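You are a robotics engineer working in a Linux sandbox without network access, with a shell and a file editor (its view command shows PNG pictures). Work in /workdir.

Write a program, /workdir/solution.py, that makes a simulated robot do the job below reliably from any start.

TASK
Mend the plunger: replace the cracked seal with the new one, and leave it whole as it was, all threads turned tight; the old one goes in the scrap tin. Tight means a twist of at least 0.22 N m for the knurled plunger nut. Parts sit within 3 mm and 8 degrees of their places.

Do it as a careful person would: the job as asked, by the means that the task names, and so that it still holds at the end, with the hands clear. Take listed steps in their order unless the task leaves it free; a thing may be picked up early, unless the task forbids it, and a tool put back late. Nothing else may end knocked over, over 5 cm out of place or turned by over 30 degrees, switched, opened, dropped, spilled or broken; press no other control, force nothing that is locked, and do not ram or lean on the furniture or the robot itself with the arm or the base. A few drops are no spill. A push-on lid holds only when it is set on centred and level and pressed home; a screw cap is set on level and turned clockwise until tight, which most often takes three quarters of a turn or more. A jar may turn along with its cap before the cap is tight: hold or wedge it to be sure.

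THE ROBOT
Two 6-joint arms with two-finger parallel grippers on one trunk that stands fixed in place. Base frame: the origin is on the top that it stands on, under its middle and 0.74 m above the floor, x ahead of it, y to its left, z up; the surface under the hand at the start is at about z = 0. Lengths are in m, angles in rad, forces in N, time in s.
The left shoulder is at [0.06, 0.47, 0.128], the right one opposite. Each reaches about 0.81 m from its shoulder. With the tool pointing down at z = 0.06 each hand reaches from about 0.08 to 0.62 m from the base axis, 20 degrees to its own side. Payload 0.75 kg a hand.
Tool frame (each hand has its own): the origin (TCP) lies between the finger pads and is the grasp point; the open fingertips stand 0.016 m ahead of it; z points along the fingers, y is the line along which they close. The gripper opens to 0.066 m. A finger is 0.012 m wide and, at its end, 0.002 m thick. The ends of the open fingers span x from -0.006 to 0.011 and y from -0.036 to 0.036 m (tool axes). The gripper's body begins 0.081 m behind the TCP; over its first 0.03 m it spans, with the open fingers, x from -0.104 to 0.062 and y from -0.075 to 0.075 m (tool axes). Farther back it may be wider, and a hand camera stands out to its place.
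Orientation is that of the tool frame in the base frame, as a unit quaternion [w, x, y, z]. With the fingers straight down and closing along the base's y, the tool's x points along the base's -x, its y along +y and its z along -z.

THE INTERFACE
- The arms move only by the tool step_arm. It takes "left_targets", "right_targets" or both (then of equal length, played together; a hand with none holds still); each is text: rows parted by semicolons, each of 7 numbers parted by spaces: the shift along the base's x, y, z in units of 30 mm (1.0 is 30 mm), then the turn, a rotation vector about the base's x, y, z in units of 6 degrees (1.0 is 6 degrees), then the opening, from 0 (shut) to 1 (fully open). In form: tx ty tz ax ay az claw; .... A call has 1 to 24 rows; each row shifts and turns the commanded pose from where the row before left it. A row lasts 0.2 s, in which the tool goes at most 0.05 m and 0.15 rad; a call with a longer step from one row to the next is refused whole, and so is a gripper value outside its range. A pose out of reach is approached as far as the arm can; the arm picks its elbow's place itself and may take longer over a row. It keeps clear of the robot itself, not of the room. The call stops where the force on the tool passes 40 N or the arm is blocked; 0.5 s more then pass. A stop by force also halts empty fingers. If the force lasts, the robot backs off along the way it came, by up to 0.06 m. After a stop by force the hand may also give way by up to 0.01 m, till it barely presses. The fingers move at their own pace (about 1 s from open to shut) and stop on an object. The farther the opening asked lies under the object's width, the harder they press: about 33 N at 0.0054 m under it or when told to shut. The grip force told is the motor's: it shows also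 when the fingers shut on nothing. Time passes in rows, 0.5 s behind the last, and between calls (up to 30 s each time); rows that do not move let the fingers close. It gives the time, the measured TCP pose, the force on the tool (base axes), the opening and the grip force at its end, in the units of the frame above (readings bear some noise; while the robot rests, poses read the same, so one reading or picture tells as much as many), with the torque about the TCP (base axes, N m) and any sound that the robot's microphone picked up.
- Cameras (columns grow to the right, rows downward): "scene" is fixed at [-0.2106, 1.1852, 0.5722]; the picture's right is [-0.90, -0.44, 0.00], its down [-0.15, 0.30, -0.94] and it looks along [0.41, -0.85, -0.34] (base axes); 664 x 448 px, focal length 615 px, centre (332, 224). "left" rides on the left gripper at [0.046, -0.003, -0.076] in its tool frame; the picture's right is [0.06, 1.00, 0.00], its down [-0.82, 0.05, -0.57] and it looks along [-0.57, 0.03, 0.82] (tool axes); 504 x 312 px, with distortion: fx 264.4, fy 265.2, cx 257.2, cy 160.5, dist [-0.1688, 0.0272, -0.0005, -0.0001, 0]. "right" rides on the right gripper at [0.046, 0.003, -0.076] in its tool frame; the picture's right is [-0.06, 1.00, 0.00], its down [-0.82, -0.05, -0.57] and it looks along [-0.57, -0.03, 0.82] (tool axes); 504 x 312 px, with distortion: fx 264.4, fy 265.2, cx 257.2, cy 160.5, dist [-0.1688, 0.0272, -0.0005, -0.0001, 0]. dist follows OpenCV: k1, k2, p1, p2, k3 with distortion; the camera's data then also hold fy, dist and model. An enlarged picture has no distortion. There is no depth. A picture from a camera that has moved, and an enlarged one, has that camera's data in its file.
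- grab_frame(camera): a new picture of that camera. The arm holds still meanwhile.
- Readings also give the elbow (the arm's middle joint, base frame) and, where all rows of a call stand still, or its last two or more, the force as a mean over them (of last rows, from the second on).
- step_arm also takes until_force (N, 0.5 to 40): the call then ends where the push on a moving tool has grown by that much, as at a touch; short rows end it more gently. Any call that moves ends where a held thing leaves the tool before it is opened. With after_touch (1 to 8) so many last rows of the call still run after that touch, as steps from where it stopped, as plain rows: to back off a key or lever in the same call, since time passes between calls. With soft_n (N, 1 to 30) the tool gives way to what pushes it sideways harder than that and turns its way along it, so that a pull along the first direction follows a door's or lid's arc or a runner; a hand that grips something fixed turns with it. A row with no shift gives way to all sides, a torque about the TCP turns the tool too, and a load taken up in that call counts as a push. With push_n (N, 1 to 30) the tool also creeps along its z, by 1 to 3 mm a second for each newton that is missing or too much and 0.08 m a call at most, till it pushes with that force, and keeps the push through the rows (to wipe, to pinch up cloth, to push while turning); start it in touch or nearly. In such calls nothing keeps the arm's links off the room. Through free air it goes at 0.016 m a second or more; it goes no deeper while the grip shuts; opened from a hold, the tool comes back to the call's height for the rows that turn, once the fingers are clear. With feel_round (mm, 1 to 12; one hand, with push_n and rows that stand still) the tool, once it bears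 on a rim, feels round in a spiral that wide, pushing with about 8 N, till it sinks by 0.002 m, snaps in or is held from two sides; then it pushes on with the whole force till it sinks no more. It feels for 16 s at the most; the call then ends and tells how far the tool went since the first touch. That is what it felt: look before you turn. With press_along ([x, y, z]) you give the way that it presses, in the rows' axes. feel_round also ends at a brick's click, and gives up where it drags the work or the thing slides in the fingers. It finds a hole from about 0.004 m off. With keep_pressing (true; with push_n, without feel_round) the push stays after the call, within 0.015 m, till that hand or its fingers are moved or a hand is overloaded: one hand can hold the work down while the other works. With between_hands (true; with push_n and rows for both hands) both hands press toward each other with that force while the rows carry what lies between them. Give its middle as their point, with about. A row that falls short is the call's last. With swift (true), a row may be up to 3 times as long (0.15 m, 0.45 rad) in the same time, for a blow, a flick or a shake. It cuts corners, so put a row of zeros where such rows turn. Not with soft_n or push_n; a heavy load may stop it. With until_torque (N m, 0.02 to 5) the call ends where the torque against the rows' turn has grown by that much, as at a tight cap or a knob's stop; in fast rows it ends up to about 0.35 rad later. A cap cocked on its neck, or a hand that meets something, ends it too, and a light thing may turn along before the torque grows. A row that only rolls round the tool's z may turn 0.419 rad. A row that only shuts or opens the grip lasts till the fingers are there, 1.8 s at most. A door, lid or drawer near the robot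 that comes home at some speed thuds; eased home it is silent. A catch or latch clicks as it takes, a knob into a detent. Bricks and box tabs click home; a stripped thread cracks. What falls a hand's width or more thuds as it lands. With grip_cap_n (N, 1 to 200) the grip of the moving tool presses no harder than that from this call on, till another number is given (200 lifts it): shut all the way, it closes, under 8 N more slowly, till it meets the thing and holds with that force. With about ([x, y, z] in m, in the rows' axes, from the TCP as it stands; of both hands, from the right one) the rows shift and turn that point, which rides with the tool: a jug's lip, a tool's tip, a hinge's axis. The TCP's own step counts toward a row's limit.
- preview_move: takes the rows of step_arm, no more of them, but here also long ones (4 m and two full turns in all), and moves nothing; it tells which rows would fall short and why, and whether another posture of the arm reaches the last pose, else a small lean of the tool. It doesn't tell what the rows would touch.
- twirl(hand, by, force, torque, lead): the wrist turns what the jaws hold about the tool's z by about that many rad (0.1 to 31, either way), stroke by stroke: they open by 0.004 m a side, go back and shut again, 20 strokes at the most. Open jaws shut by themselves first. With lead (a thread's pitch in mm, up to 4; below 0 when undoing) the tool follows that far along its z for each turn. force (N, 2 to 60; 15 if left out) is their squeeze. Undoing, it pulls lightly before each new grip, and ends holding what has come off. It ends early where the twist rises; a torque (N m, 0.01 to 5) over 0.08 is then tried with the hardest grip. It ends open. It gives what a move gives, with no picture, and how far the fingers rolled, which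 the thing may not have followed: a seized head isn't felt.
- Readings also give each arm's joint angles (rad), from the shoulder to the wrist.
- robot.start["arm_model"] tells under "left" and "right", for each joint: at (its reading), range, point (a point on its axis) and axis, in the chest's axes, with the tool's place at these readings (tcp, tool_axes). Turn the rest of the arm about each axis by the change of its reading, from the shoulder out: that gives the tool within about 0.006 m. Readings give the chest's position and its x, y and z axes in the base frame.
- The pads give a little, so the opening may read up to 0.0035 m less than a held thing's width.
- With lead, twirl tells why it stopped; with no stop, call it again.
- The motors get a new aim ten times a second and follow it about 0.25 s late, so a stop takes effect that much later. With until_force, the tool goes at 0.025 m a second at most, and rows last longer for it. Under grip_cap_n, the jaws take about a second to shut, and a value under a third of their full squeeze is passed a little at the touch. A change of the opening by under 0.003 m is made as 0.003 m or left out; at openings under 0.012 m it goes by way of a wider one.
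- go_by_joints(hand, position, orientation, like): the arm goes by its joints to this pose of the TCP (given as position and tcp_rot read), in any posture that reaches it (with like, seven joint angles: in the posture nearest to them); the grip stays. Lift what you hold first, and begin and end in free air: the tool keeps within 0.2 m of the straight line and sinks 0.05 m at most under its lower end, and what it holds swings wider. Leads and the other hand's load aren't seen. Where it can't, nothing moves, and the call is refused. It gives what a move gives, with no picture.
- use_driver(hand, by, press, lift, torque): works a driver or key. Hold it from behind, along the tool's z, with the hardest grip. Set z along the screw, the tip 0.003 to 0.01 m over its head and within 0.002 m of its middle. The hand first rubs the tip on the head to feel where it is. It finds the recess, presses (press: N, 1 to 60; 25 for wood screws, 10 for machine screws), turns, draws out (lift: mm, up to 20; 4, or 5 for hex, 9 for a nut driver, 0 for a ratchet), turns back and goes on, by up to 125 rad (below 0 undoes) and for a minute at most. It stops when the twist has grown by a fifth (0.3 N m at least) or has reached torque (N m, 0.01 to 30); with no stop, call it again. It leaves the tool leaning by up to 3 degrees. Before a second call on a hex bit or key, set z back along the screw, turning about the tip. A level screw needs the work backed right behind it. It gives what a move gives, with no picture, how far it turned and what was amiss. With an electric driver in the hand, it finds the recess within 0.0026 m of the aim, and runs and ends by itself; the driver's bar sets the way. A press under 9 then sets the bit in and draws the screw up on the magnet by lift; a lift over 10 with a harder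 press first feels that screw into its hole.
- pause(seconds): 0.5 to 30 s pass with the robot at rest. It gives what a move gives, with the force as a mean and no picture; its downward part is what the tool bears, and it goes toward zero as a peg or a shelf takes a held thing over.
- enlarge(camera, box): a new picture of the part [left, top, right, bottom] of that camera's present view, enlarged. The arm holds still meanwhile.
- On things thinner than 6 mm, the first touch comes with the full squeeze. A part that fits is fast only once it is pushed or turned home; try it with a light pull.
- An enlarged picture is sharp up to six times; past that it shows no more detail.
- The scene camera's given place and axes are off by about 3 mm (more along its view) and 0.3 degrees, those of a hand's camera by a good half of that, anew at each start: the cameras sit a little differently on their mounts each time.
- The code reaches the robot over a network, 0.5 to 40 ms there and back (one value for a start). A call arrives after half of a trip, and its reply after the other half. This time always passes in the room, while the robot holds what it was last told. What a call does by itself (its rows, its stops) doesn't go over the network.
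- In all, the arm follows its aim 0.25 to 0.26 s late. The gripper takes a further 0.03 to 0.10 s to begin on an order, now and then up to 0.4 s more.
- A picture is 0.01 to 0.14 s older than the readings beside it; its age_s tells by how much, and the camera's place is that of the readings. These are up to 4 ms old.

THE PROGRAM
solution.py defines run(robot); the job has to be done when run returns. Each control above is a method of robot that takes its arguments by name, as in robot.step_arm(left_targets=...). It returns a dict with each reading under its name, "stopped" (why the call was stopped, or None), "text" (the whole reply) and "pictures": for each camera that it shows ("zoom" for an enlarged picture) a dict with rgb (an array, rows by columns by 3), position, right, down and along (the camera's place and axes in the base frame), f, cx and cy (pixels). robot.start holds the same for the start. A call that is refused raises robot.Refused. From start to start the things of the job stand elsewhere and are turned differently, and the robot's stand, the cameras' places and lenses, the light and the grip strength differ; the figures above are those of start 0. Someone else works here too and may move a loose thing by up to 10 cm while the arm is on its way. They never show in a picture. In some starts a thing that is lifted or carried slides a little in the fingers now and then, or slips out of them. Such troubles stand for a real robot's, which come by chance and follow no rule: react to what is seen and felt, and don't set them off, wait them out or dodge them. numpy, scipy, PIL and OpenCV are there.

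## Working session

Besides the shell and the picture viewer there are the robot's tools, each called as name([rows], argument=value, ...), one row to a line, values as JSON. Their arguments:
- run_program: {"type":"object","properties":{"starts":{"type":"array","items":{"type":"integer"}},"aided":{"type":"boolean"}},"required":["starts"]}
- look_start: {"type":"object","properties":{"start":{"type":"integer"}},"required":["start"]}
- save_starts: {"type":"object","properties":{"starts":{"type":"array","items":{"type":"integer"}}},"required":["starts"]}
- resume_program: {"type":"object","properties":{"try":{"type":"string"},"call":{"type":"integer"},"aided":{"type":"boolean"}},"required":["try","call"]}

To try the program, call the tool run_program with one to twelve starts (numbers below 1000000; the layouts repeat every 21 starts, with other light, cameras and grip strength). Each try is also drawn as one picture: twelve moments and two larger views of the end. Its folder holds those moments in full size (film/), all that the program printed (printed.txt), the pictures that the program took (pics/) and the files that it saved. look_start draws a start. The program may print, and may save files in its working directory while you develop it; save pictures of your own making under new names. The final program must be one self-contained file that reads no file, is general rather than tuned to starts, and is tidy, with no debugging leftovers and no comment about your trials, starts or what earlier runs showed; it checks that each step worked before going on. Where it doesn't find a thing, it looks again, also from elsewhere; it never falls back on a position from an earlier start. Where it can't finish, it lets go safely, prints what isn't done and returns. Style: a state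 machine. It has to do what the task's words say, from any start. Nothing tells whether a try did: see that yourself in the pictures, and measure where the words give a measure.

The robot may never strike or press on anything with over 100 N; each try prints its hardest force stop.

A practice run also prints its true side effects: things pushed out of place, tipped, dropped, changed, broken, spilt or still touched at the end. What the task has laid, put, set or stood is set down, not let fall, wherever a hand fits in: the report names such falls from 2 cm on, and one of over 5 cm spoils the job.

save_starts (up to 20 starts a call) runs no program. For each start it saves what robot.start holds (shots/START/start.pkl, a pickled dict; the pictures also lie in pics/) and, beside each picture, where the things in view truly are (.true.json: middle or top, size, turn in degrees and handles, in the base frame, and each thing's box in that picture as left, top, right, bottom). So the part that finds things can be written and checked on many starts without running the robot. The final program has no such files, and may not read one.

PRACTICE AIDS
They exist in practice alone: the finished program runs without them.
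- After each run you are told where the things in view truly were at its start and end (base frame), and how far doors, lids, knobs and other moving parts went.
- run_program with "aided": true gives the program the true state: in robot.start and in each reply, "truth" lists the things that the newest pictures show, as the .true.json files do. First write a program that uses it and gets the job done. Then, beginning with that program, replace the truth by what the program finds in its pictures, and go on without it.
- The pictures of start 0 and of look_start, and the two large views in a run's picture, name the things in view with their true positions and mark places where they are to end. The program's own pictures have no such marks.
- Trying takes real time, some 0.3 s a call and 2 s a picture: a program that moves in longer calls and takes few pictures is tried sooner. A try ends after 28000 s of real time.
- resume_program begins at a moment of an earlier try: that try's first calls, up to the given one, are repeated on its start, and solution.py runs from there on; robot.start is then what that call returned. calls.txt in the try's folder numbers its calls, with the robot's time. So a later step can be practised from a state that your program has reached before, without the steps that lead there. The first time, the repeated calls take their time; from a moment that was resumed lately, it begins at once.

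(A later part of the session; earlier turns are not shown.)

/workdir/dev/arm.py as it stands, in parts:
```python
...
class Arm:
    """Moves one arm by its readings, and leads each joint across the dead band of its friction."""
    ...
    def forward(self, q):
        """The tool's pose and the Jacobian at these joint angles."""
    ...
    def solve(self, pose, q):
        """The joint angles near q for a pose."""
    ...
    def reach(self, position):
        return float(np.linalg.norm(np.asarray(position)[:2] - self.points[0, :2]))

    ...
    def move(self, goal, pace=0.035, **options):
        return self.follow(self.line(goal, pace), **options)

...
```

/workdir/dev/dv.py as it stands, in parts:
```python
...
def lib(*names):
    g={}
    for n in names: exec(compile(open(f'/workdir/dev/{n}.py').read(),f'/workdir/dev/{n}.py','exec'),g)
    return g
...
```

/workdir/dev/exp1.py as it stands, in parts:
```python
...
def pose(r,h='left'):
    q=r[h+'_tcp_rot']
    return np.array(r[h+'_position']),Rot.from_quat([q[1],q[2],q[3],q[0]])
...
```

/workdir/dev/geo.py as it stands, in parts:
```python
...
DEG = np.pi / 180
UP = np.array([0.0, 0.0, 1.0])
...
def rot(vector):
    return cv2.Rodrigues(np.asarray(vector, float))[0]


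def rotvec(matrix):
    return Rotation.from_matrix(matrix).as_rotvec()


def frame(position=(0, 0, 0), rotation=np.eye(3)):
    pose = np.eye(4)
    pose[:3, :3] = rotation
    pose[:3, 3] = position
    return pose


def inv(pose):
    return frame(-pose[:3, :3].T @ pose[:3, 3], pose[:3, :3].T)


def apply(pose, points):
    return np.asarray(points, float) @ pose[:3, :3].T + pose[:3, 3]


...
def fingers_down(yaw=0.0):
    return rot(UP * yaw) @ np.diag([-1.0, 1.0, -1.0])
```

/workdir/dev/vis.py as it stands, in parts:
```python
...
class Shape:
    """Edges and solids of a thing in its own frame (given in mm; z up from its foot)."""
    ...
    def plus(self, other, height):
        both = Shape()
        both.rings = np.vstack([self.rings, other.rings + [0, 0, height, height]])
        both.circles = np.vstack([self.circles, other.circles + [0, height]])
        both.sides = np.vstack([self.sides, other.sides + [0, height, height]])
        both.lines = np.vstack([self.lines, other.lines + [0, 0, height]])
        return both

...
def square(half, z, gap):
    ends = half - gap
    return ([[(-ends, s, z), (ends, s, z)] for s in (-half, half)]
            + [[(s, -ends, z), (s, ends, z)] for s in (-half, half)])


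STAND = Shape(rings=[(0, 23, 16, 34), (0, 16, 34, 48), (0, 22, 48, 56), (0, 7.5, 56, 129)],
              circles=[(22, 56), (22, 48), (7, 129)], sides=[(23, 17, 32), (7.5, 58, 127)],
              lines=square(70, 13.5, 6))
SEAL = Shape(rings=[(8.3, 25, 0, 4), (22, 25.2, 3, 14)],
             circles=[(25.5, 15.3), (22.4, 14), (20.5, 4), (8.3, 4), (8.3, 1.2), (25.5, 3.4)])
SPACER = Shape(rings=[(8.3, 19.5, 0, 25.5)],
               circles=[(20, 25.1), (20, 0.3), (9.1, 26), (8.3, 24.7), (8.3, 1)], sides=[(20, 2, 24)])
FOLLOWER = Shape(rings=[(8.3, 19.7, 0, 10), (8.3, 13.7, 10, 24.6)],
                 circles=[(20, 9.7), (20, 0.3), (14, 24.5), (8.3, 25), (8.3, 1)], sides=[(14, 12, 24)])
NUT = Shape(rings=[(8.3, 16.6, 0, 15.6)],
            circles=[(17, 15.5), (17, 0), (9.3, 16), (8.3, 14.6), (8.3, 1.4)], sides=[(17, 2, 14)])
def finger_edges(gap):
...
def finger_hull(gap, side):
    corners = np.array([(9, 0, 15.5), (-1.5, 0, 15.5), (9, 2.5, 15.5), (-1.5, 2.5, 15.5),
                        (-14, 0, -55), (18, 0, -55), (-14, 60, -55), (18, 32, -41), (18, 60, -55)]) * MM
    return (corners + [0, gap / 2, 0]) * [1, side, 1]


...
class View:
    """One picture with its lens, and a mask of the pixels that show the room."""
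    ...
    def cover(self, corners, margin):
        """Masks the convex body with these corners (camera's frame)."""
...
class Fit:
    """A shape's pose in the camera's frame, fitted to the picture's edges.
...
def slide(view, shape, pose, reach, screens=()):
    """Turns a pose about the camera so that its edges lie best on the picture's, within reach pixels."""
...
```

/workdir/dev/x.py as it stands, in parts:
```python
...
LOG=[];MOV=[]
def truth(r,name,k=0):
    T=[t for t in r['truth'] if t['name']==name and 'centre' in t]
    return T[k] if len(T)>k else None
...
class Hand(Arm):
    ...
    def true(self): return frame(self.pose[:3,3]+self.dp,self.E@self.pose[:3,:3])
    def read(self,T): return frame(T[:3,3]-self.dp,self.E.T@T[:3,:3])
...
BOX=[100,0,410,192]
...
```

View /tmp/a.png

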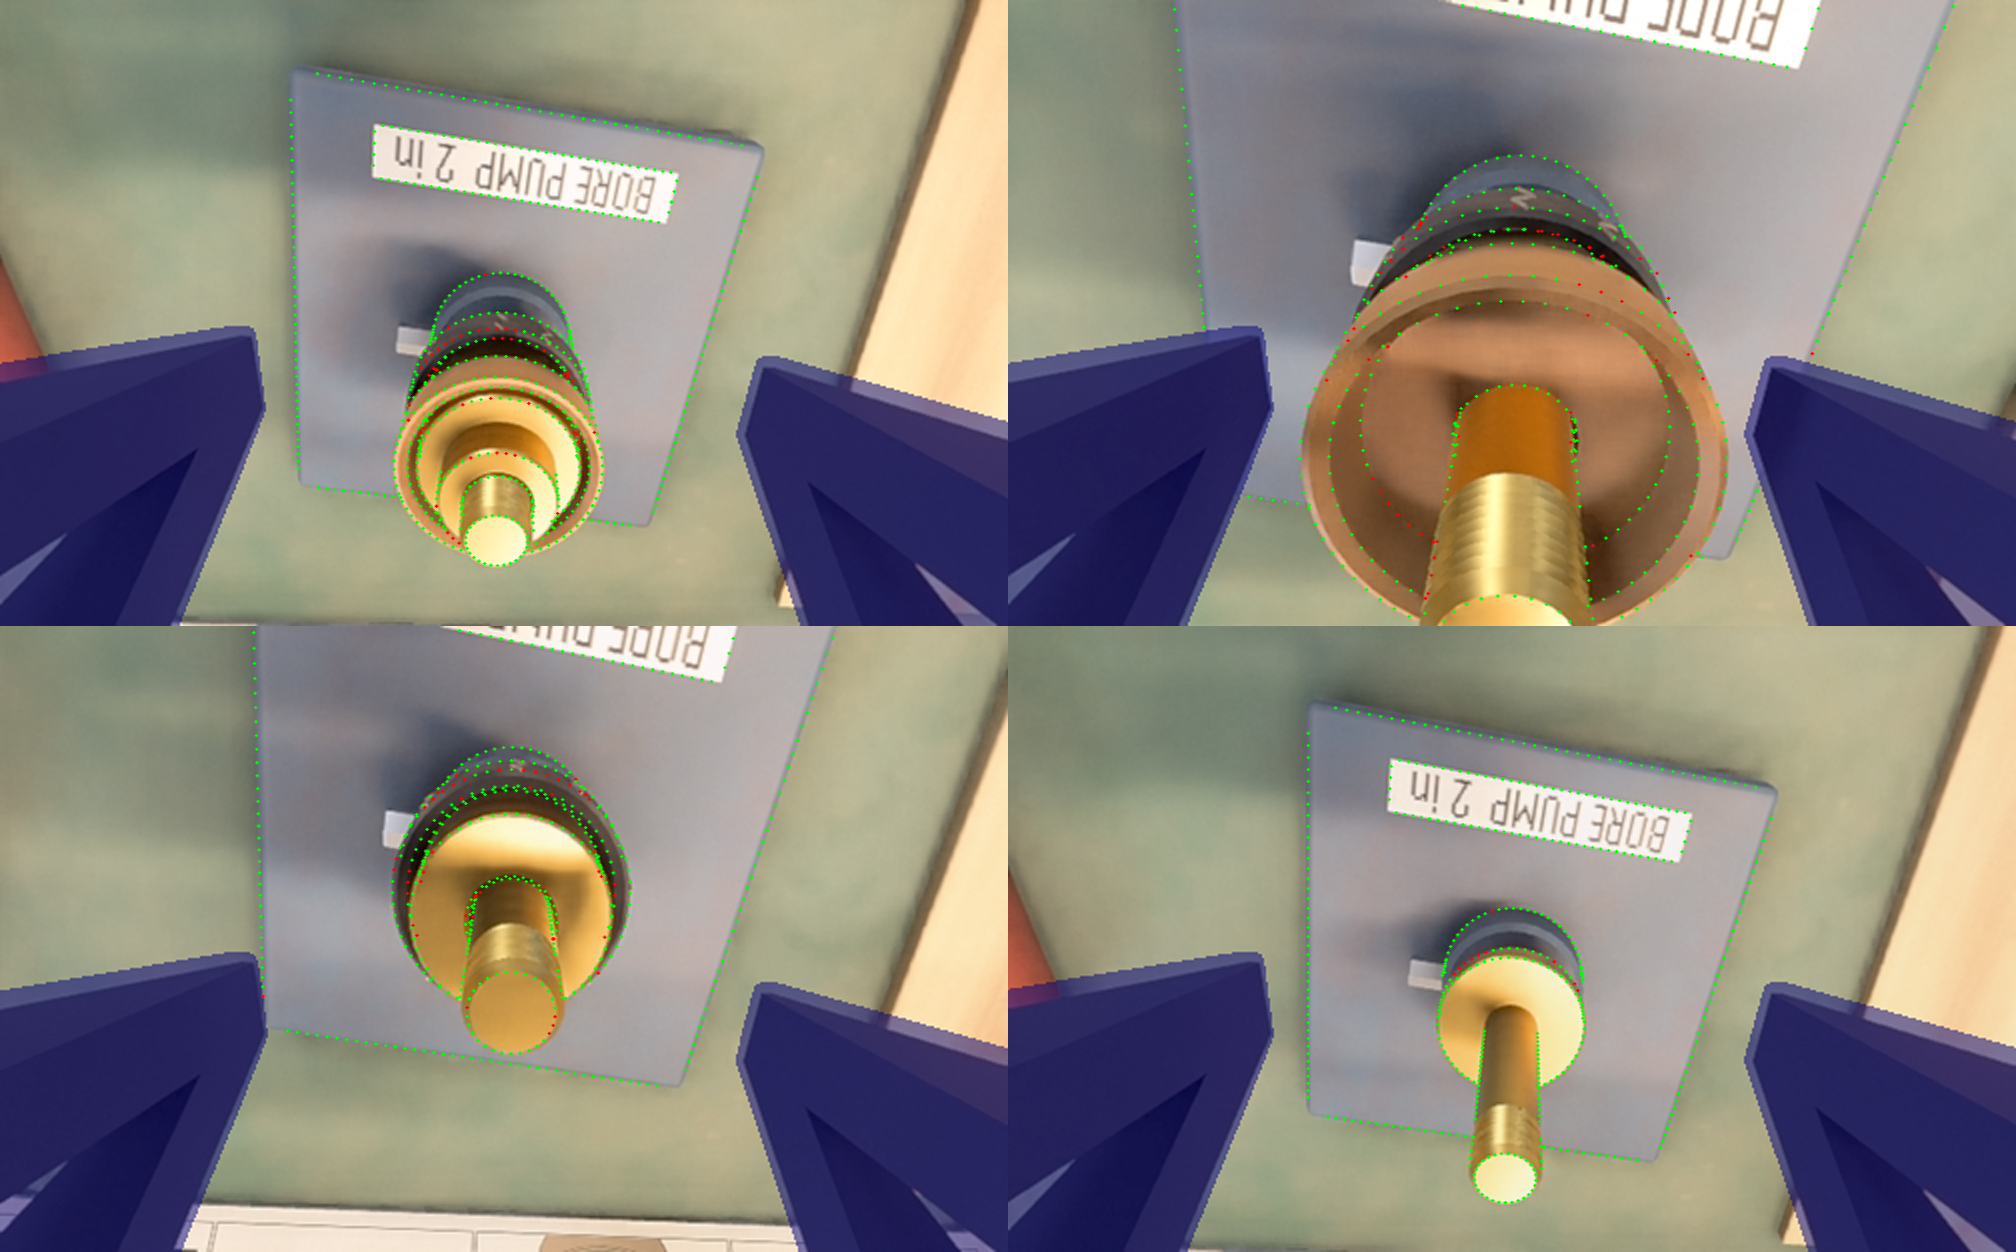

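```bash
cd /workdir; python3 - <<'EOF'
s=open('dev/vis.py').read()
a=s.index('STAND = Shape('); b=s.index('SEAL = Shape(')
s=s[:a]+'''LABEL = ([[(-44, y, 15.6), (44, y, 15.6)] for y in (-45.2, -59.5)]
         + [[(x, -47, 15.6), (x, -58, 15.6)] for x in (-45.1, 45.1)])
STAND = Shape(rings=[(0, 23, 16, 34), (0, 16, 34, 48), (0, 21.5, 48.5, 55.5), (0, 7.7, 56, 128.3)],
              circles=[(21.7, 55.6), (21.7, 48.3), (6.7, 129), (23.1, 16)],
              sides=[(23.1, 17, 32), (7.8, 58, 108), (7.95, 113, 127)], lines=square(69.4, 13.6, 6) + LABEL)
'''+s[b:]
open('dev/vis.py','w').write(s)
EOF
cat > /tmp/off.py <<'EOF'
import sys; sys.path.insert(0,'/workdir/dev')
from dv import *
globals().update(lib('geo','vis','arm'))
np.set_printoptions(precision=1)
def stack(n):
    s=STAND
    for sh,z in [(SEAL,.056),(SPACER,.06),(SEAL,.086),(FOLLOWER,.09),(NUT,.115)][:n]: s=s.plus(sh,z)
    return s
class F: pass
for k in range(21):
    S=pickle.load(open(f'/workdir/shots/{k}/start.pkl','rb')); TT=json.load(open(f'/workdir/shots/{k}/pics/000_left.true.json'))['things']+json.load(open(f'/workdir/shots/{k}/pics/000_right.true.json'))['things']+json.load(open(f'/workdir/shots/{k}/pics/000_scene.true.json'))['things']
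    t=[t for t in TT if t['name']=='plunger stand'][0]; tin=[t for t in TT if t['name']=='scrap tin' and 'centre' in t]
    f_=F(); f_.start=S; A=Arm(f_,'left'); B=Arm(f_,'right')
    v=View(S['pictures']['left']); W=frame([*t['centre'][:2],0],rot(UP*t['yaw']*DEG))
    mount=Fit(v,finger_edges(A.gap),inv(v.pose)@A.pose,[.003,.003,.003,.002,.002,.002],12).pose
    for sd in (-1,1): v.cover(apply(mount,finger_hull(A.gap,sd)),2)
    P=slide(v,stack(5),inv(v.pose)@W,30); f=Fit(v,stack(5),P,[.01]*3+[.06]*3,6,pivot=(0,0,.06)); f=Fit(v,stack(5),f.pose,[.01]*3+[.06]*3,3,pivot=(0,0,.06))
    T=W@inv(f.pose)@mount; e=np.r_[T[:3,3]-A.pose[:3,3],rotvec(T[:3,:3]@A.pose[:3,:3].T)]
    d=np.linalg.solve(A.forward(A.q)[1],e)
    def elbow(A,p):
        q=A.solve(frame(p,fingers_down()),A.q); return np.round([A.reach(p),q[2],np.linalg.norm(A.forward(q)[0][:3,3]-p)*1000],2).tolist()
    print(k,e[:3]*1000,e[3:]/DEG,'dq',d/DEG,round(f.support,2),'| stand',elbow(A,np.r_[t['centre'][:2],.17]),'tin R',elbow(B,np.r_[tin[0]['centre'][:2],.07]) if tin else None, round(A.reach(tin[0]['centre']),2) if tin else None)
print(A.limits,A.points*1000,A.axes)
EOF
python3 /tmp/off.py
```

```text
0 [-2.1  2.5  1.9] [-0.8  2.3  0.2] dq [-1.3  0.1 -0.5  2.3  1.3 -0.6] 0.91 | stand [0.49, 1.09, 0.0] tin R [0.49, 1.33, 0.0] 0.65
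1 [-1.6 -2.2  2.4] [-0.1 -0.7 -0.8] dq [ 0.7 -0.3 -0.1 -0.3 -0.2 -0.2] 0.86 | stand [0.44, 1.37, 0.0] tin R [0.48, 1.38, 0.0] 0.63
2 [-0.8 -0.4  3.1] [ 0.6 -0.6  0.4] dq [ 0.5  0.2 -1.  -0.9  0.8  0.7] 0.91 | stand [0.52, 0.84, 0.0] tin R [0.46, 1.48, 0.0] 0.66
3 [ 2.5 -0.6  0. ] [ 1.8 -1.2  5.2] dq [ 0.8  0.9 -1.3 -2.1  1.   5.6] 0.88 | stand [0.49, 1.11, 0.0] tin R [0.48, 1.39, 0.0] 0.63
4 [-0.4  4.5  3.3] [-1.4  3.2 -1.3] dq [-2.   0.1 -0.8  3.5  1.6 -2.5] 0.89 | stand [0.49, 1.06, 0.0] tin R [0.48, 1.41, 0.0] 0.62
5 [ 2.4 -2.9  3.6] [ 1.4 -1.3  2.1] dq [ 1.1  1.  -1.9 -1.9  1.   2.9] 0.86 | stand [0.48, 1.15, 0.0] tin R [0.54, 1.0, 0.0] 0.65
6 [-2.8 -3.4  2.5] [-1.  -0.6  2.9] dq [ 0.6 -0.5  0.1  0.2 -0.7  3.5] 0.85 | stand [0.48, 1.13, 0.0] tin R [0.5, 1.3, 0.0] 0.62
7 [4.5 9.8 3.4] [1.9 3.4 1.3] dq [-2.2  1.5 -2.8  2.1  4.6 -0.3] 0.86 | stand [0.52, 0.83, 0.0] tin R [0.47, 1.46, 0.0] 0.64
8 [ 0.7 12.1  2.9] [1.4 3.2 2. ] dq [-2.4  0.7 -1.3  1.6  3.8  0. ] 0.95 | stand [0.47, 1.24, 0.0] tin R [0.5, 1.28, 0.0] 0.62
9 [-1.4  5.3  3.6] [-1.   3.3  1. ] dq [-2.1  0.1 -0.8  3.2  2.1 -0.4] 0.89 | stand [0.48, 1.17, 0.0] tin R [0.49, 1.33, 0.0] 0.63
10 [-4.7 -7.4  0.7] [-2.  -0.8  1.7] dq [ 1.  -0.9  0.9  0.8 -2.1  2.8] 0.82 | stand [0.47, 1.22, 0.0] tin R [0.55, 0.9, 0.0] 0.61
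11 [ 2.   0.6 -0.3] [ 2.4 -0.9 -0.9] dq [ 1.2  0.6 -0.6 -2.5  0.6 -0.2] 0.83 | stand [0.46, 1.29, 0.0] tin R [0.54, 0.99, 0.0] 0.6
12 [-0.9 -0.5  2.9] [ 0.9  0.1 -2.5] dq [ 0.5  0.5 -1.1 -0.6  1.3 -2.1] 0.88 | stand [0.47, 1.2, 0.0] tin R [0.47, 1.46, 0.0] 0.64
13 [-7.6 -4.7  3.5] [-3.6  1.1 -0.1] dq [-0.3 -1.7  1.8  3.2 -2.1  0.4] 0.91 | stand [0.54, 0.69, 0.0] tin R [0.46, 1.48, 0.0] 0.71
14 [-0.6  0.9  0.6] [ 0.7 -0.2  3.1] dq [ 0.3  0.1 -0.2 -0.6  0.5  3.3] 0.91 | stand [0.49, 1.08, 0.0] tin R [0.51, 1.21, 0.0] 0.65
15 [ 2.3 -0.4  0.6] [ 2.5 -2.3  3.3] dq [ 1.5  0.7 -1.  -3.4  0.7  4.1] 0.87 | stand [0.47, 1.22, 0.0] tin R [0.55, 0.93, 0.0] 0.64
16 [-1.1 -1.6  4.1] [-0.   1.4 -1.8] dq [-0.2  0.9 -1.8  0.9  2.  -1.8] 0.89 | stand [0.46, 1.25, 0.0] tin R [0.53, 1.09, 0.0] 0.63
17 [ 1.1 -9.3  1.8] [ 0.2 -4.8  0.8] dq [ 2.9 -0.4  0.2 -3.8 -2.7  2.9] 0.88 | stand [0.49, 1.11, 0.0] tin R [0.51, 1.22, 0.0] 0.65
18 [-1.5 -0.9  1.4] [ 0.1 -0.1 -2.8] dq [ 0.3  0.2 -0.6 -0.2  0.4 -2.6] 0.87 | stand [0.53, 0.76, 0.0] tin R [0.43, 1.64, 0.0] 0.66
19 [-2.4 -0.1  0.6] [ 0.6  0.9 -1.5] dq [ 0.1  0.5 -0.8  0.3  1.4 -1.3] 0.92 | stand [0.52, 0.85, 0.0] tin R [0.43, 1.64, 0.0] 0.67
20 [-1.8  1.8  1.1] [-0.7  1.4 -2.3] dq [-0.8 -0.2 -0.   1.6  0.6 -2.7] 0.92 | stand [0.45, 1.33, 0.0] tin R [0.55, 0.92, 0.0] 0.54
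[[-3.1  3.1]
 [-1.8  1.2]
 [ 0.   3.1]
 [-3.1  3.1]
 [-1.8  2.2]
 [-3.1  3.1]] [[ 59.9 470.   80.1]
 [ 59.9 470.  128.1]
 [ 94.2 430.6 429.5]
 [218.6 287.9 493.7]
 [280.9 216.5 525.9]
 [280.2 217.2 421.1]] [[ 0.   0.  -1. ]
 [ 0.8  0.7  0. ]
 [ 0.8  0.7  0. ]
 [-0.6  0.7 -0.3]
 [ 0.8  0.7 -0. ]
 [ 0.  -0.   1. ]]
```

```bash
cd /workdir; for r in 003 005 006 007; do echo == $r; ls runs/${r}*/ | tr '\n' ' '; python3 - <<EOF
import pickle,glob
f=glob.glob('runs/${r}*/log.pkl')
if f:
    L=pickle.load(open(f[0],'rb')); print(len(L), type(L[0]), list(L[0].keys()) if isinstance(L[0],dict) else '')
    print([l.get('tag') for l in L][:40] if isinstance(L[0],dict) else '')
EOF
done; cat dev/exp3.py | head -50; cut -c1-200 runs/006_start13/printed.txt | head -40
```

```text
== 003
calls.txt film film.png pics printed.txt solution.py z_bd.png z_left.png z_lf.png z_pl.png z_pl2.png z_sl.png == 005
calls.txt film film.png log.pkl pics printed.txt solution.py 96 <class 'tuple'> 

== 006
calls.txt film film.png log.pkl pics printed.txt solution.py 131 <class 'tuple'> 

== 007
calls.txt film film.png log.pkl pics printed.txt solution.py 10 <class 'dict'> ['tag', 'pic', 'pose', 'gap', 'mount', 'E', 'dp', 'truth']
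['over', 'overz', 'nearz', 'abovez', 'atz', 'grip', 'grip', 'tw', 'tw', 'tw']
import pickle
np.set_printoptions(precision=0,suppress=True,linewidth=200)
def run(robot):
    robot.step_arm(right_targets=';'.join(['-0.1 -1 0 0 0 0 1']*5))
    A=Arm(robot,'left'); log=[]
    print(robot.preview_move(left_targets='0 0 -1 0 0 0 1')['text'])
    print(robot.preview_move(left_targets='0 -10 -1 0 0 0 1;0 -10 0 0 0 0 1')['text'])
    P=np.array([0.38,0.10,0.19])
    r=robot.go_by_joints(hand='left',position=list(P),orientation=[0,0,1,0],like=robot.start['left_joint angles'])
    A.note(r); A.aim=A.solve(frame(P,fingers_down()),A.q)[0]
    print(r['left_position'],(A.aim-A.q)*1000)
    def st(d,tag=''):
        q=A.q; r=A.send([A.aim+np.array(d)*0.001]); log.append((tag,A.aim.copy(),A.q.copy(),r))
    for i in range(3): st([0]*6,'still')
    for j,amp,n in [(1,5,6),(2,4,6),(4,3,5),(0,1.5,5),(3,3,5)]:
        e=np.eye(6)[j]
        for s in [1]*n+[0]*2+[-1]*2*n+[0]*2+[1]*n: st(e*amp*s,f'j{j}')
    pickle.dump(log,open('log.pkl','wb'))
every row is in reach
left hand would fall short: row 1, 2 (row 1: the arm is stretched; short by 0.193 m and 0.0 rad; no clear posture reaches the last pose from here)
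[0.3773, 0.1019, 0.1842] [ -1.  -2. -13.   1.  -5.  -2.]
```

```bash
cd /workdir; cat dev/exp2.py; ls runs/005*/pics | grep png | tr '\n' ' '; ls runs/004*/pics | grep png | tr '\n' ' '; cat dev/exp1.py | head -40
```

```text
import pickle
np.set_printoptions(precision=1,suppress=True,linewidth=200)
def run(robot):
    robot.step_arm(right_targets=';'.join(['-0.1 -1 0 0 0 0 1']*5))
    A=Arm(robot,'left'); log=[]
    S=np.array([t for t in robot.start['truth'] if t['name']=='plunger stand'][0]['centre']); S[2]=0
    rng=np.random.default_rng(0)
    def go(p,n=4,tol=0.3):
        s=''
        for i in range(n):
            r=A.move(frame(p,fingers_down())); e=(A.pose[:3,3]-p)*1000
            log.append((A.aim.copy(),A.q.copy(),A.band.copy(),r))
            s+=f'{e} '
            if r['stopped']: s+=r['stopped']
            if np.hypot(*e[:2])<tol and abs(e[2])<1: break
        print(s,'|',(A.band[1]-A.band[0])*1000,np.linalg.norm(r['left_contact_force']).round())
    go(S+[0,0,.25]); go(S+[0,0,.18])
    for k in range(14):
        go(S+[0,0,.18]+rng.normal(size=3)*[.002,.002,.002])
    print('vertical')
    go(S+[-0.09,0,.18])
    for z in [.16,.14,.12,.1,.08,.1,.12,.14,.16,.08,.16]: go(S+[-0.09,0,z],1)
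    go(np.array([.3,.4,.15]));go(np.array([.3,.4,.1]))
    for k in range(5):
        go(np.array([.3,.4,.1])+rng.normal(size=3)*[.002,.002,.002])
    pickle.dump(log,open('log.pkl','wb'))
000_left.png 000_right.png 000_scene.png 000_left.png 000_right.png 000_scene.png 006_left.png 010_left.png 012_left.png 014_left.png 017_left.png 019_left.png 021_left.png 023_left.png 052_left.png 080_left.png 108_left.png 112_left.png 114_left.png 117_left.png 119_left.png 121_left.png 124_left.png 126_left.png 128_left.png import numpy as np, pickle
from scipy.spatial.transform import Rotation as Rot
np.set_printoptions(precision=2,suppress=True,linewidth=200)
DOWN=Rot.from_quat([0,1,0,0])
def pose(r,h='left'):
    q=r[h+'_tcp_rot']
    return np.array(r[h+'_position']),Rot.from_quat([q[1],q[2],q[3],q[0]])
def run(robot):
    log=[]
    p0,R0=pose(robot.start)
    st=dict(p=p0.copy(),R=R0)
    def go(p=None,R=None,op=1,n=None,tag='',hold=0):
        p=st['p'] if p is None else np.array(p); R=st['R'] if R is None else R
        d=p-st['p']; w=(R*st['R'].inv()).as_rotvec()
        if n is None: n=int(max(1,np.ceil(np.linalg.norm(d)/0.02),np.ceil(np.linalg.norm(w)/0.1)))
        row=' '.join(f'{v:.5f}' for v in [*(d/n/0.03),*(np.degrees(w)/n/6),op])
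        r=robot.step_arm(left_targets=';'.join([row]*n+[f'0 0 0 0 0 0 {op}']*hold))
        st['p']=p;st['R']=R
        pm,Rm=pose(r)
        print(tag,'t',r['time_s'],'cmd',p*1000,'err',(pm-p)*1000,'rot',np.degrees((Rm*R.inv()).as_rotvec()),'F',r['left_contact_force'],r['stopped'])
        log.append(('move',r,p,R.as_quat()))
        return r
    def pic():
        r=robot.grab_frame(camera='left'); log.append(('pic',r)); return r
    robot.step_arm(right_targets=';'.join(['-0.1 -1 0 0 0 0 1']*5))
    S=np.array([t for t in robot.start['truth'] if t['name']=='plunger stand'][0]['centre'])
    S[2]=0
    for i in range(2): go(tag='still')
    go(S+[-0.04,0,0.25],DOWN,tag='over');r=pic();print(r.keys(),r['text'])
    for i in range(2): go(tag='still')
    go(S+[0,0,0.25]);pic()
    go(S+[0,0,0.20]);pic()
    go(S+[-0.04,0,0.20]);pic()
    go(S+[0,0,0.20]);pic()
    go(S+[0,0.04,0.20]);pic()
    go(S+[0,0,0.20]);pic()
    go(S+[0,0,0.175]);pic()
    for ax in range(3):
        for s in [1]*6+[-1]*12+[1]*6:
            d=np.zeros(3);d[ax]=s*0.001
```

```bash
cd /workdir; cat > dev/exp7.py <<'EOF'
def main(robot):
    A=Hand(robot,'left'); B=Hand(robot,'right')
    r=robot.start; S=np.array(truth(r,'plunger stand')['centre'])*[1,1,0]
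    def look(H,tag,box=None):
        H.look(tag,box); LOG[-1]['q']=H.q; LOG[-1]['hand']=H.name
    def to(H,p,yaw=0): H.move(frame(p,fingers_down(yaw*DEG)),.045)
    to(B,[.2,-.32,.26]); look(B,'r_rest')
    to(A,[.14,.1,.24]); look(A,'over')
    to(A,[.22,S[1],.22]); look(A,'far')
    to(A,S+[-.05,0,.18]); look(A,'st',BOX)
    to(A,[.2,-.02,.17],35); look(A,'park',BOX)
    to(A,[.2,.36,.24]); look(A,'board')
    N=[t for t in A.last['truth'] if t['name']=='seal' and t['centre'][2]<.03]
    to(A,[.33,.36,.19],-75); look(A,'side',BOX)
    if N:
        N=np.array(N[0]['centre'])*[1,1,0]
        to(A,N+[-.01,0,.19]); to(A,N+[-.01,0,.09]); look(A,'new'); look(A,'newz',BOX); to(A,N+[-.01,0,.19])
    to(A,[.25,.42,.22])
    to(B,[.16,-.02,.2]); look(B,'r_over')
    to(B,[.26,0,.2],40); look(B,'r_st',BOX)
    T=truth(B.last,'scrap tin') or truth(r,'scrap tin')
    if T:
        T=np.array(T['centre'])*[1,1,0]; to(B,T+[-.06,0,.14]); look(B,'r_tin')
    print(A.reply['time_s'],B.reply['time_s'])
    pickle.dump(robot.start,open('start.pkl','wb'))
EOF
cat dev/geo.py dev/vis.py dev/arm.py dev/x.py dev/exp7.py > solution.py
```

```text
(no output)
```

run_program(starts=[7,13,17,4,10,15,8,20], aided=true)

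```text
start 7: the program ran to its end; ended at 25 s after 26 calls; force stops 0; side effects: none; picture: runs/010_start7/film.png
truly, at the start (base frame, m): plunger stand middle [0.408, 0.081, 0.065], turned -74.0 degrees; seal middle [0.435, 0.417, 0.017], turned -175.0 degrees; brass spacer middle [0.408, 0.081, 0.073], turned -74.0 degrees; seal middle [0.408, 0.081, 0.094], turned -74.0 degrees; brass follower middle [0.408, 0.081, 0.102], turned -74.0 degrees; knurled plunger nut middle [0.408, 0.081, 0.123], turned -74.0 degrees; cracked seal middle [0.408, 0.081, 0.064], turned -74.0 degrees; scrap tin top [0.35, -0.104, 0.004], turned -76.0 degrees; scrap tin middle [0.35, -0.104, 0.018], turned -76.0 degrees; plunger leaflet middle [0.611, 0.118, 0.133], turned -91.0 degrees; plunger parts board middle [0.329, 0.389, 0.008], turned -91.0 degrees
truly, at the end (base frame, m): plunger stand middle [0.408, 0.081, 0.065], turned -74.0 degrees; seal middle [0.435, 0.417, 0.017], turned -175.0 degrees; brass spacer middle [0.408, 0.081, 0.073], turned -74.0 degrees; seal middle [0.408, 0.081, 0.094], turned -74.0 degrees; brass follower middle [0.408, 0.081, 0.102], turned -74.0 degrees; knurled plunger nut middle [0.408, 0.081, 0.123], turned -74.0 degrees; cracked seal middle [0.408, 0.081, 0.064], turned -74.0 degrees; scrap tin top [0.35, -0.104, 0.004], turned -76.0 degrees; scrap tin middle [0.35, -0.104, 0.018], turned -76.0 degrees; plunger parts board middle [0.329, 0.389, 0.008], turned -91.0 degrees; plunger leaflet middle [0.611, 0.118, 0.133], turned -91.0 degrees; brown shorts middle [0.311, -0.482, 0.032], its own corners (two of the hem, then the upper outer ends) [[0.268, -0.443, 0.001], [0.288, -0.55, 0.001], [0.316, -0.561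, 0.023], [0.225, -0.45, 0.001]], the middle of its top edge [0.324, -0.562, 0.051], 21% lying open; filter bowl middle [0.321, 0.485, -0.162], turned -90.0 degrees; filter parts board middle [0.206, 0.4, -0.194], turned -90.0 degrees
19.5 25.3

start 13: the program ran to its end; ended at 25 s after 26 calls; force stops 0; side effects: none; picture: runs/010_start13/film.png
truly, at the start (base frame, m): plunger stand middle [0.38, 0.04, 0.065], turned -76.0 degrees; seal middle [0.31, 0.233, 0.017], turned 32.0 degrees; brass spacer middle [0.38, 0.04, 0.073], turned -76.0 degrees; seal middle [0.38, 0.04, 0.094], turned -76.0 degrees; brass follower middle [0.38, 0.04, 0.102], turned -76.0 degrees; knurled plunger nut middle [0.38, 0.04, 0.123], turned -76.0 degrees; cracked seal middle [0.38, 0.04, 0.064], turned -76.0 degrees; scrap tin top [0.398, -0.151, 0.004], turned -95.0 degrees; scrap tin middle [0.398, -0.151, 0.018], turned -95.0 degrees; plunger parts board middle [0.333, 0.34, 0.008], turned -90.0 degrees; plunger leaflet middle [0.612, 0.082, 0.133], turned -90.0 degrees
truly, at the end (base frame, m): plunger stand middle [0.38, 0.04, 0.065], turned -76.0 degrees; seal middle [0.31, 0.233, 0.017], turned 32.0 degrees; brass spacer middle [0.38, 0.04, 0.073], turned -76.0 degrees; seal middle [0.38, 0.04, 0.094], turned -76.0 degrees; brass follower middle [0.38, 0.04, 0.102], turned -76.0 degrees; knurled plunger nut middle [0.38, 0.04, 0.123], turned -76.0 degrees; cracked seal middle [0.38, 0.04, 0.064], turned -76.0 degrees; scrap tin top [0.398, -0.151, 0.004], turned -95.0 degrees; scrap tin middle [0.398, -0.151, 0.018], turned -95.0 degrees; plunger parts board middle [0.333, 0.34, 0.008], turned -90.0 degrees; plunger leaflet middle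 [0.612, 0.082, 0.133], turned -90.0 degrees; filter bowl middle [0.321, 0.435, -0.162], turned -90.0 degrees; brown shorts middle [0.311, -0.532, 0.032], its own corners (two of the hem, then the upper outer ends) [[0.268, -0.493, 0.001], [0.288, -0.6, 0.001], [0.316, -0.611, 0.023], [0.225, -0.5, 0.001]], the middle of its top edge [0.324, -0.612, 0.051], 21% lying open; filter parts board middle [0.206, 0.35, -0.194], turned -90.0 degrees
19.4 24.9

start 17: the program ran to its end; ended at 25 s after 26 calls; force stops 0; side effects: none; picture: runs/010_start17/film.png
truly, at the start (base frame, m): plunger stand middle [0.402, 0.124, 0.065], turned -75.0 degrees; seal middle [0.329, 0.393, 0.017], turned 80.0 degrees; brass spacer middle [0.402, 0.124, 0.073], turned -75.0 degrees; seal middle [0.402, 0.124, 0.094], turned -75.0 degrees; brass follower middle [0.402, 0.124, 0.102], turned -75.0 degrees; knurled plunger nut middle [0.402, 0.124, 0.123], turned -75.0 degrees; cracked seal middle [0.402, 0.124, 0.064], turned -75.0 degrees; scrap tin top [0.399, -0.09, 0.004], turned -58.0 degrees; scrap tin middle [0.399, -0.09, 0.018], turned -58.0 degrees; plunger parts board middle [0.334, 0.436, 0.008], turned -90.0 degrees; plunger leaflet middle [0.617, 0.087, 0.133], turned -91.0 degrees
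truly, at the end (base frame, m): plunger stand middle [0.402, 0.124, 0.065], turned -75.0 degrees; seal middle [0.329, 0.393, 0.017], turned 80.0 degrees; brass spacer middle [0.402, 0.124, 0.073], turned -75.0 degrees; seal middle [0.402, 0.124, 0.094], turned -75.0 degrees; brass follower middle [0.402, 0.124, 0.102], turned -75.0 degrees; knurled plunger nut middle [0.402, 0.124, 0.123], turned -75.0 degrees; cracked seal middle [0.402, 0.124, 0.064], turned -75.0 degrees; scrap tin top [0.399, -0.09, 0.004], turned -58.0 degrees; scrap tin middle [0.399, -0.09, 0.018], turned -58.0 degrees; plunger parts board middle [0.334, 0.436, 0.008], turned -90.0 degrees; plunger leaflet middle [0.617, 0.087, 0.133], turned -91.0 degrees; filter bowl middle [0.321, 0.485, -0.162], turned -90.0 degrees; brown shorts middle [0.311, -0.482, 0.032], its own corners (two of the hem, then the upper outer ends) [[0.268, -0.443, 0.001], [0.288, -0.55, 0.001], [0.316, -0.561, 0.023], [0.225, -0.45, 0.001]], the middle of its top edge [0.325, -0.562, 0.051], 21% lying open; valve parts board middle [0.206, 0.12, -0.196], turned -90.0 degrees; filter parts board middle [0.206, 0.4, -0.194], turned -90.0 degrees
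19.1 24.9

start 4: the program ran to its end; ended at 25 s after 26 calls; force stops 0; side effects: none; picture: runs/010_start4/film.png
truly, at the start (base frame, m): plunger stand middle [0.397, 0.109, 0.065], turned -98.0 degrees; seal middle [0.394, 0.371, 0.017], turned 90.0 degrees; brass spacer middle [0.397, 0.109, 0.073], turned -98.0 degrees; seal middle [0.397, 0.109, 0.094], turned -98.0 degrees; brass follower middle [0.397, 0.109, 0.102], turned -98.0 degrees; knurled plunger nut middle [0.397, 0.109, 0.123], turned -98.0 degrees; cracked seal middle [0.397, 0.109, 0.064], turned -98.0 degrees; scrap tin top [0.341, -0.084, 0.004], turned -71.0 degrees; scrap tin middle [0.341, -0.084, 0.018], turned -71.0 degrees; plunger parts board middle [0.325, 0.382, 0.008], turned -93.0 degrees; plunger leaflet middle [0.61, 0.114, 0.133], turned -91.0 degrees
truly, at the end (base frame, m): plunger stand middle [0.397, 0.109, 0.065], turned -98.0 degrees; seal middle [0.394, 0.371, 0.017], turned 90.0 degrees; brass spacer middle [0.397, 0.109, 0.073], turned -98.0 degrees; seal middle [0.397, 0.109, 0.094], turned -98.0 degrees; brass follower middle [0.397, 0.109, 0.102], turned -98.0 degrees; knurled plunger nut middle [0.397, 0.109, 0.123], turned -98.0 degrees; cracked seal middle [0.397, 0.109, 0.064], turned -98.0 degrees; scrap tin top [0.341, -0.084, 0.004], turned -71.0 degrees; scrap tin middle [0.341, -0.084, 0.018], turned -71.0 degrees; plunger parts board middle [0.325, 0.382, 0.008], turned -93.0 degrees; plunger leaflet middle [0.61, 0.114, 0.133], turned -91.0 degrees; brown shorts middle [0.311, -0.482, 0.032], its own corners (two of the hem, then the upper outer ends) [[0.268, -0.443, 0.001], [0.288, -0.55, 0.001], [0.316, -0.561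, 0.023], [0.225, -0.45, 0.001]], the middle of its top edge [0.324, -0.562, 0.051], 21% lying open; filter parts board middle [0.206, 0.4, -0.194], turned -90.0 degrees
19.6 25.3

start 10: the program ran to its end; ended at 26 s after 26 calls; force stops 0; side effects: none; picture: runs/010_start10/film.png
truly, at the start (base frame, m): plunger stand middle [0.394, 0.141, 0.065], turned -86.0 degrees; seal middle [0.322, 0.287, 0.017], turned -2.0 degrees; brass spacer middle [0.394, 0.141, 0.073], turned -86.0 degrees; seal middle [0.394, 0.141, 0.094], turned -86.0 degrees; brass follower middle [0.394, 0.141, 0.102], turned -86.0 degrees; knurled plunger nut middle [0.394, 0.141, 0.123], turned -86.0 degrees; cracked seal middle [0.394, 0.141, 0.064], turned -86.0 degrees; scrap tin top [0.399, -0.036, 0.004], turned -101.0 degrees; scrap tin middle [0.399, -0.036, 0.018], turned -101.0 degrees; plunger parts board middle [0.333, 0.39, 0.008], turned -90.0 degrees; plunger leaflet middle [0.591, 0.029, 0.133], turned -90.0 degrees
truly, at the end (base frame, m): plunger stand middle [0.394, 0.141, 0.065], turned -86.0 degrees; seal middle [0.322, 0.287, 0.017], turned -2.0 degrees; brass spacer middle [0.394, 0.141, 0.073], turned -86.0 degrees; seal middle [0.394, 0.141, 0.094], turned -86.0 degrees; brass follower middle [0.394, 0.141, 0.102], turned -86.0 degrees; knurled plunger nut middle [0.394, 0.141, 0.123], turned -86.0 degrees; cracked seal middle [0.394, 0.141, 0.064], turned -86.0 degrees; scrap tin top [0.399, -0.036, 0.004], turned -101.0 degrees; scrap tin middle [0.399, -0.036, 0.018], turned -101.0 degrees; plunger parts board middle [0.333, 0.39, 0.008], turned -90.0 degrees; plunger leaflet middle [0.591, 0.029, 0.133], turned -90.0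 degrees
19.8 25.6

start 15: the program ran to its end; ended at 25 s after 26 calls; force stops 0; side effects: none; picture: runs/010_start15/film.png
truly, at the start (base frame, m): plunger stand middle [0.399, 0.144, 0.065], turned -107.0 degrees; seal middle [0.383, 0.35, 0.017], turned 178.0 degrees; brass spacer middle [0.399, 0.144, 0.073], turned -107.0 degrees; seal middle [0.399, 0.144, 0.094], turned -107.0 degrees; brass follower middle [0.399, 0.144, 0.102], turned -107.0 degrees; knurled plunger nut middle [0.399, 0.144, 0.123], turned -107.0 degrees; cracked seal middle [0.399, 0.144, 0.064], turned -107.0 degrees; scrap tin top [0.424, -0.061, 0.004], turned -98.0 degrees; scrap tin middle [0.424, -0.061, 0.018], turned -98.0 degrees; plunger parts board middle [0.333, 0.39, 0.008], turned -90.0 degrees; plunger leaflet middle [0.621, 0.097, 0.133], turned -90.0 degrees
truly, at the end (base frame, m): plunger stand middle [0.399, 0.144, 0.065], turned -107.0 degrees; seal middle [0.383, 0.35, 0.017], turned 178.0 degrees; brass spacer middle [0.399, 0.144, 0.073], turned -107.0 degrees; seal middle [0.399, 0.144, 0.094], turned -107.0 degrees; brass follower middle [0.399, 0.144, 0.102], turned -107.0 degrees; knurled plunger nut middle [0.399, 0.144, 0.123], turned -107.0 degrees; cracked seal middle [0.399, 0.144, 0.064], turned -107.0 degrees; scrap tin top [0.424, -0.061, 0.004], turned -98.0 degrees; scrap tin middle [0.424, -0.061, 0.018], turned -98.0 degrees; plunger parts board middle [0.333, 0.39, 0.008], turned -90.0 degrees; plunger leaflet middle [0.621, 0.097, 0.133], turned -90.0 degrees; brown shorts middle [0.311, -0.482, 0.032], its own corners (two of the hem, then the upper outer ends) [[0.268, -0.443, 0.001], [0.288, -0.55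, 0.001], [0.316, -0.561, 0.023], [0.225, -0.45, 0.001]], the middle of its top edge [0.324, -0.562, 0.051], 21% lying open
19.3 24.9

start 8: the program ran to its end; ended at 24 s after 26 calls; force stops 0; side effects: none; picture: runs/010_start8/film.png
truly, at the start (base frame, m): plunger stand middle [0.387, 0.137, 0.065], turned -89.0 degrees; seal middle [0.328, 0.451, 0.017], turned -153.0 degrees; brass spacer middle [0.387, 0.137, 0.073], turned -89.0 degrees; seal middle [0.387, 0.137, 0.094], turned -89.0 degrees; brass follower middle [0.387, 0.137, 0.102], turned -89.0 degrees; knurled plunger nut middle [0.387, 0.137, 0.123], turned -89.0 degrees; cracked seal middle [0.387, 0.137, 0.064], turned -89.0 degrees; scrap tin top [0.359, -0.071, 0.004], turned -111.0 degrees; scrap tin middle [0.359, -0.071, 0.018], turned -111.0 degrees; plunger parts board middle [0.331, 0.394, 0.008], turned -90.0 degrees; plunger leaflet middle [0.613, 0.124, 0.133], turned -91.0 degrees
truly, at the end (base frame, m): plunger stand middle [0.387, 0.137, 0.065], turned -89.0 degrees; seal middle [0.328, 0.451, 0.017], turned -153.0 degrees; brass spacer middle [0.387, 0.137, 0.073], turned -89.0 degrees; seal middle [0.387, 0.137, 0.094], turned -89.0 degrees; brass follower middle [0.387, 0.137, 0.102], turned -89.0 degrees; knurled plunger nut middle [0.387, 0.137, 0.123], turned -89.0 degrees; cracked seal middle [0.387, 0.137, 0.064], turned -89.0 degrees; scrap tin top [0.359, -0.071, 0.004], turned -111.0 degrees; scrap tin middle [0.359, -0.071, 0.018], turned -111.0 degrees; plunger parts board middle [0.331, 0.394, 0.008], turned -90.0 degrees; plunger leaflet middle [0.613, 0.124, 0.133], turned -91.0 degrees; brown shorts middle [0.311, -0.482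, 0.032], its own corners (two of the hem, then the upper outer ends) [[0.268, -0.443, 0.001], [0.288, -0.55, 0.001], [0.316, -0.561, 0.023], [0.225, -0.45, 0.001]], the middle of its top edge [0.324, -0.562, 0.051], 21% lying open
18.7 24.3

start 20: the program ran to its end; ended at 26 s after 26 calls; force stops 0; side effects: none; picture: runs/010_start20/film.png
truly, at the start (base frame, m): plunger stand middle [0.409, 0.186, 0.065], turned -106.0 degrees; seal middle [0.443, 0.551, 0.017], turned -164.0 degrees; brass spacer middle [0.409, 0.186, 0.073], turned -106.0 degrees; seal middle [0.409, 0.186, 0.094], turned -106.0 degrees; brass follower middle [0.409, 0.186, 0.102], turned -106.0 degrees; knurled plunger nut middle [0.409, 0.186, 0.123], turned -106.0 degrees; cracked seal middle [0.409, 0.186, 0.064], turned -106.0 degrees; scrap tin top [0.332, 0.006, 0.004], turned -101.0 degrees; brown shorts middle [0.311, -0.382, 0.032], its own corners (two of the hem, then the upper outer ends) [[0.268, -0.343, 0.001], [0.288, -0.45, 0.001], [0.316, -0.461, 0.023], [0.225, -0.35, 0.001]], the middle of its top edge [0.324, -0.462, 0.051], 21% lying open; scrap tin middle [0.332, 0.006, 0.018], turned -101.0 degrees; plunger leaflet middle [0.613, 0.22, 0.133], turned -90.0 degrees; plunger parts board middle [0.333, 0.517, 0.008], turned -90.0 degrees
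truly, at the end (base frame, m): plunger stand middle [0.409, 0.186, 0.065], turned -106.0 degrees; seal middle [0.443, 0.551, 0.017], turned -164.0 degrees; brass spacer middle [0.409, 0.186, 0.073], turned -106.0 degrees; seal middle [0.409, 0.186, 0.094], turned -106.0 degrees; brass follower middle [0.409, 0.186, 0.102], turned -106.0 degrees; knurled plunger nut middle [0.409, 0.186, 0.123], turned -106.0 degrees; cracked seal middle [0.409, 0.186, 0.064], turned -106.0 degrees; scrap tin top [0.332, 0.006, 0.004], turned -101.0 degrees; scrap tin middle [0.332, 0.006, 0.018], turned -101.0 degrees; plunger parts board middle [0.333, 0.517, 0.008], turned -90.0 degrees; plunger leaflet middle [0.613, 0.22, 0.133], turned -90.0 degrees; brown shorts middle [0.311, -0.382, 0.032], its own corners (two of the hem, then the upper outer ends) [[0.268, -0.343, 0.001], [0.288, -0.45, 0.001], [0.316, -0.461, 0.023], [0.225, -0.35, 0.001]], the middle of its top edge [0.324, -0.462, 0.051], 21% lying open
20.3 25.8
```

```bash
ls /workdir/runs
```

```text
003_start12
004_start12
005_start13
006_start13
007_start12
008_start12
009_start12
010_start10
010_start13
010_start15
010_start17
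010_start20
010_start4
010_start7
010_start8
```

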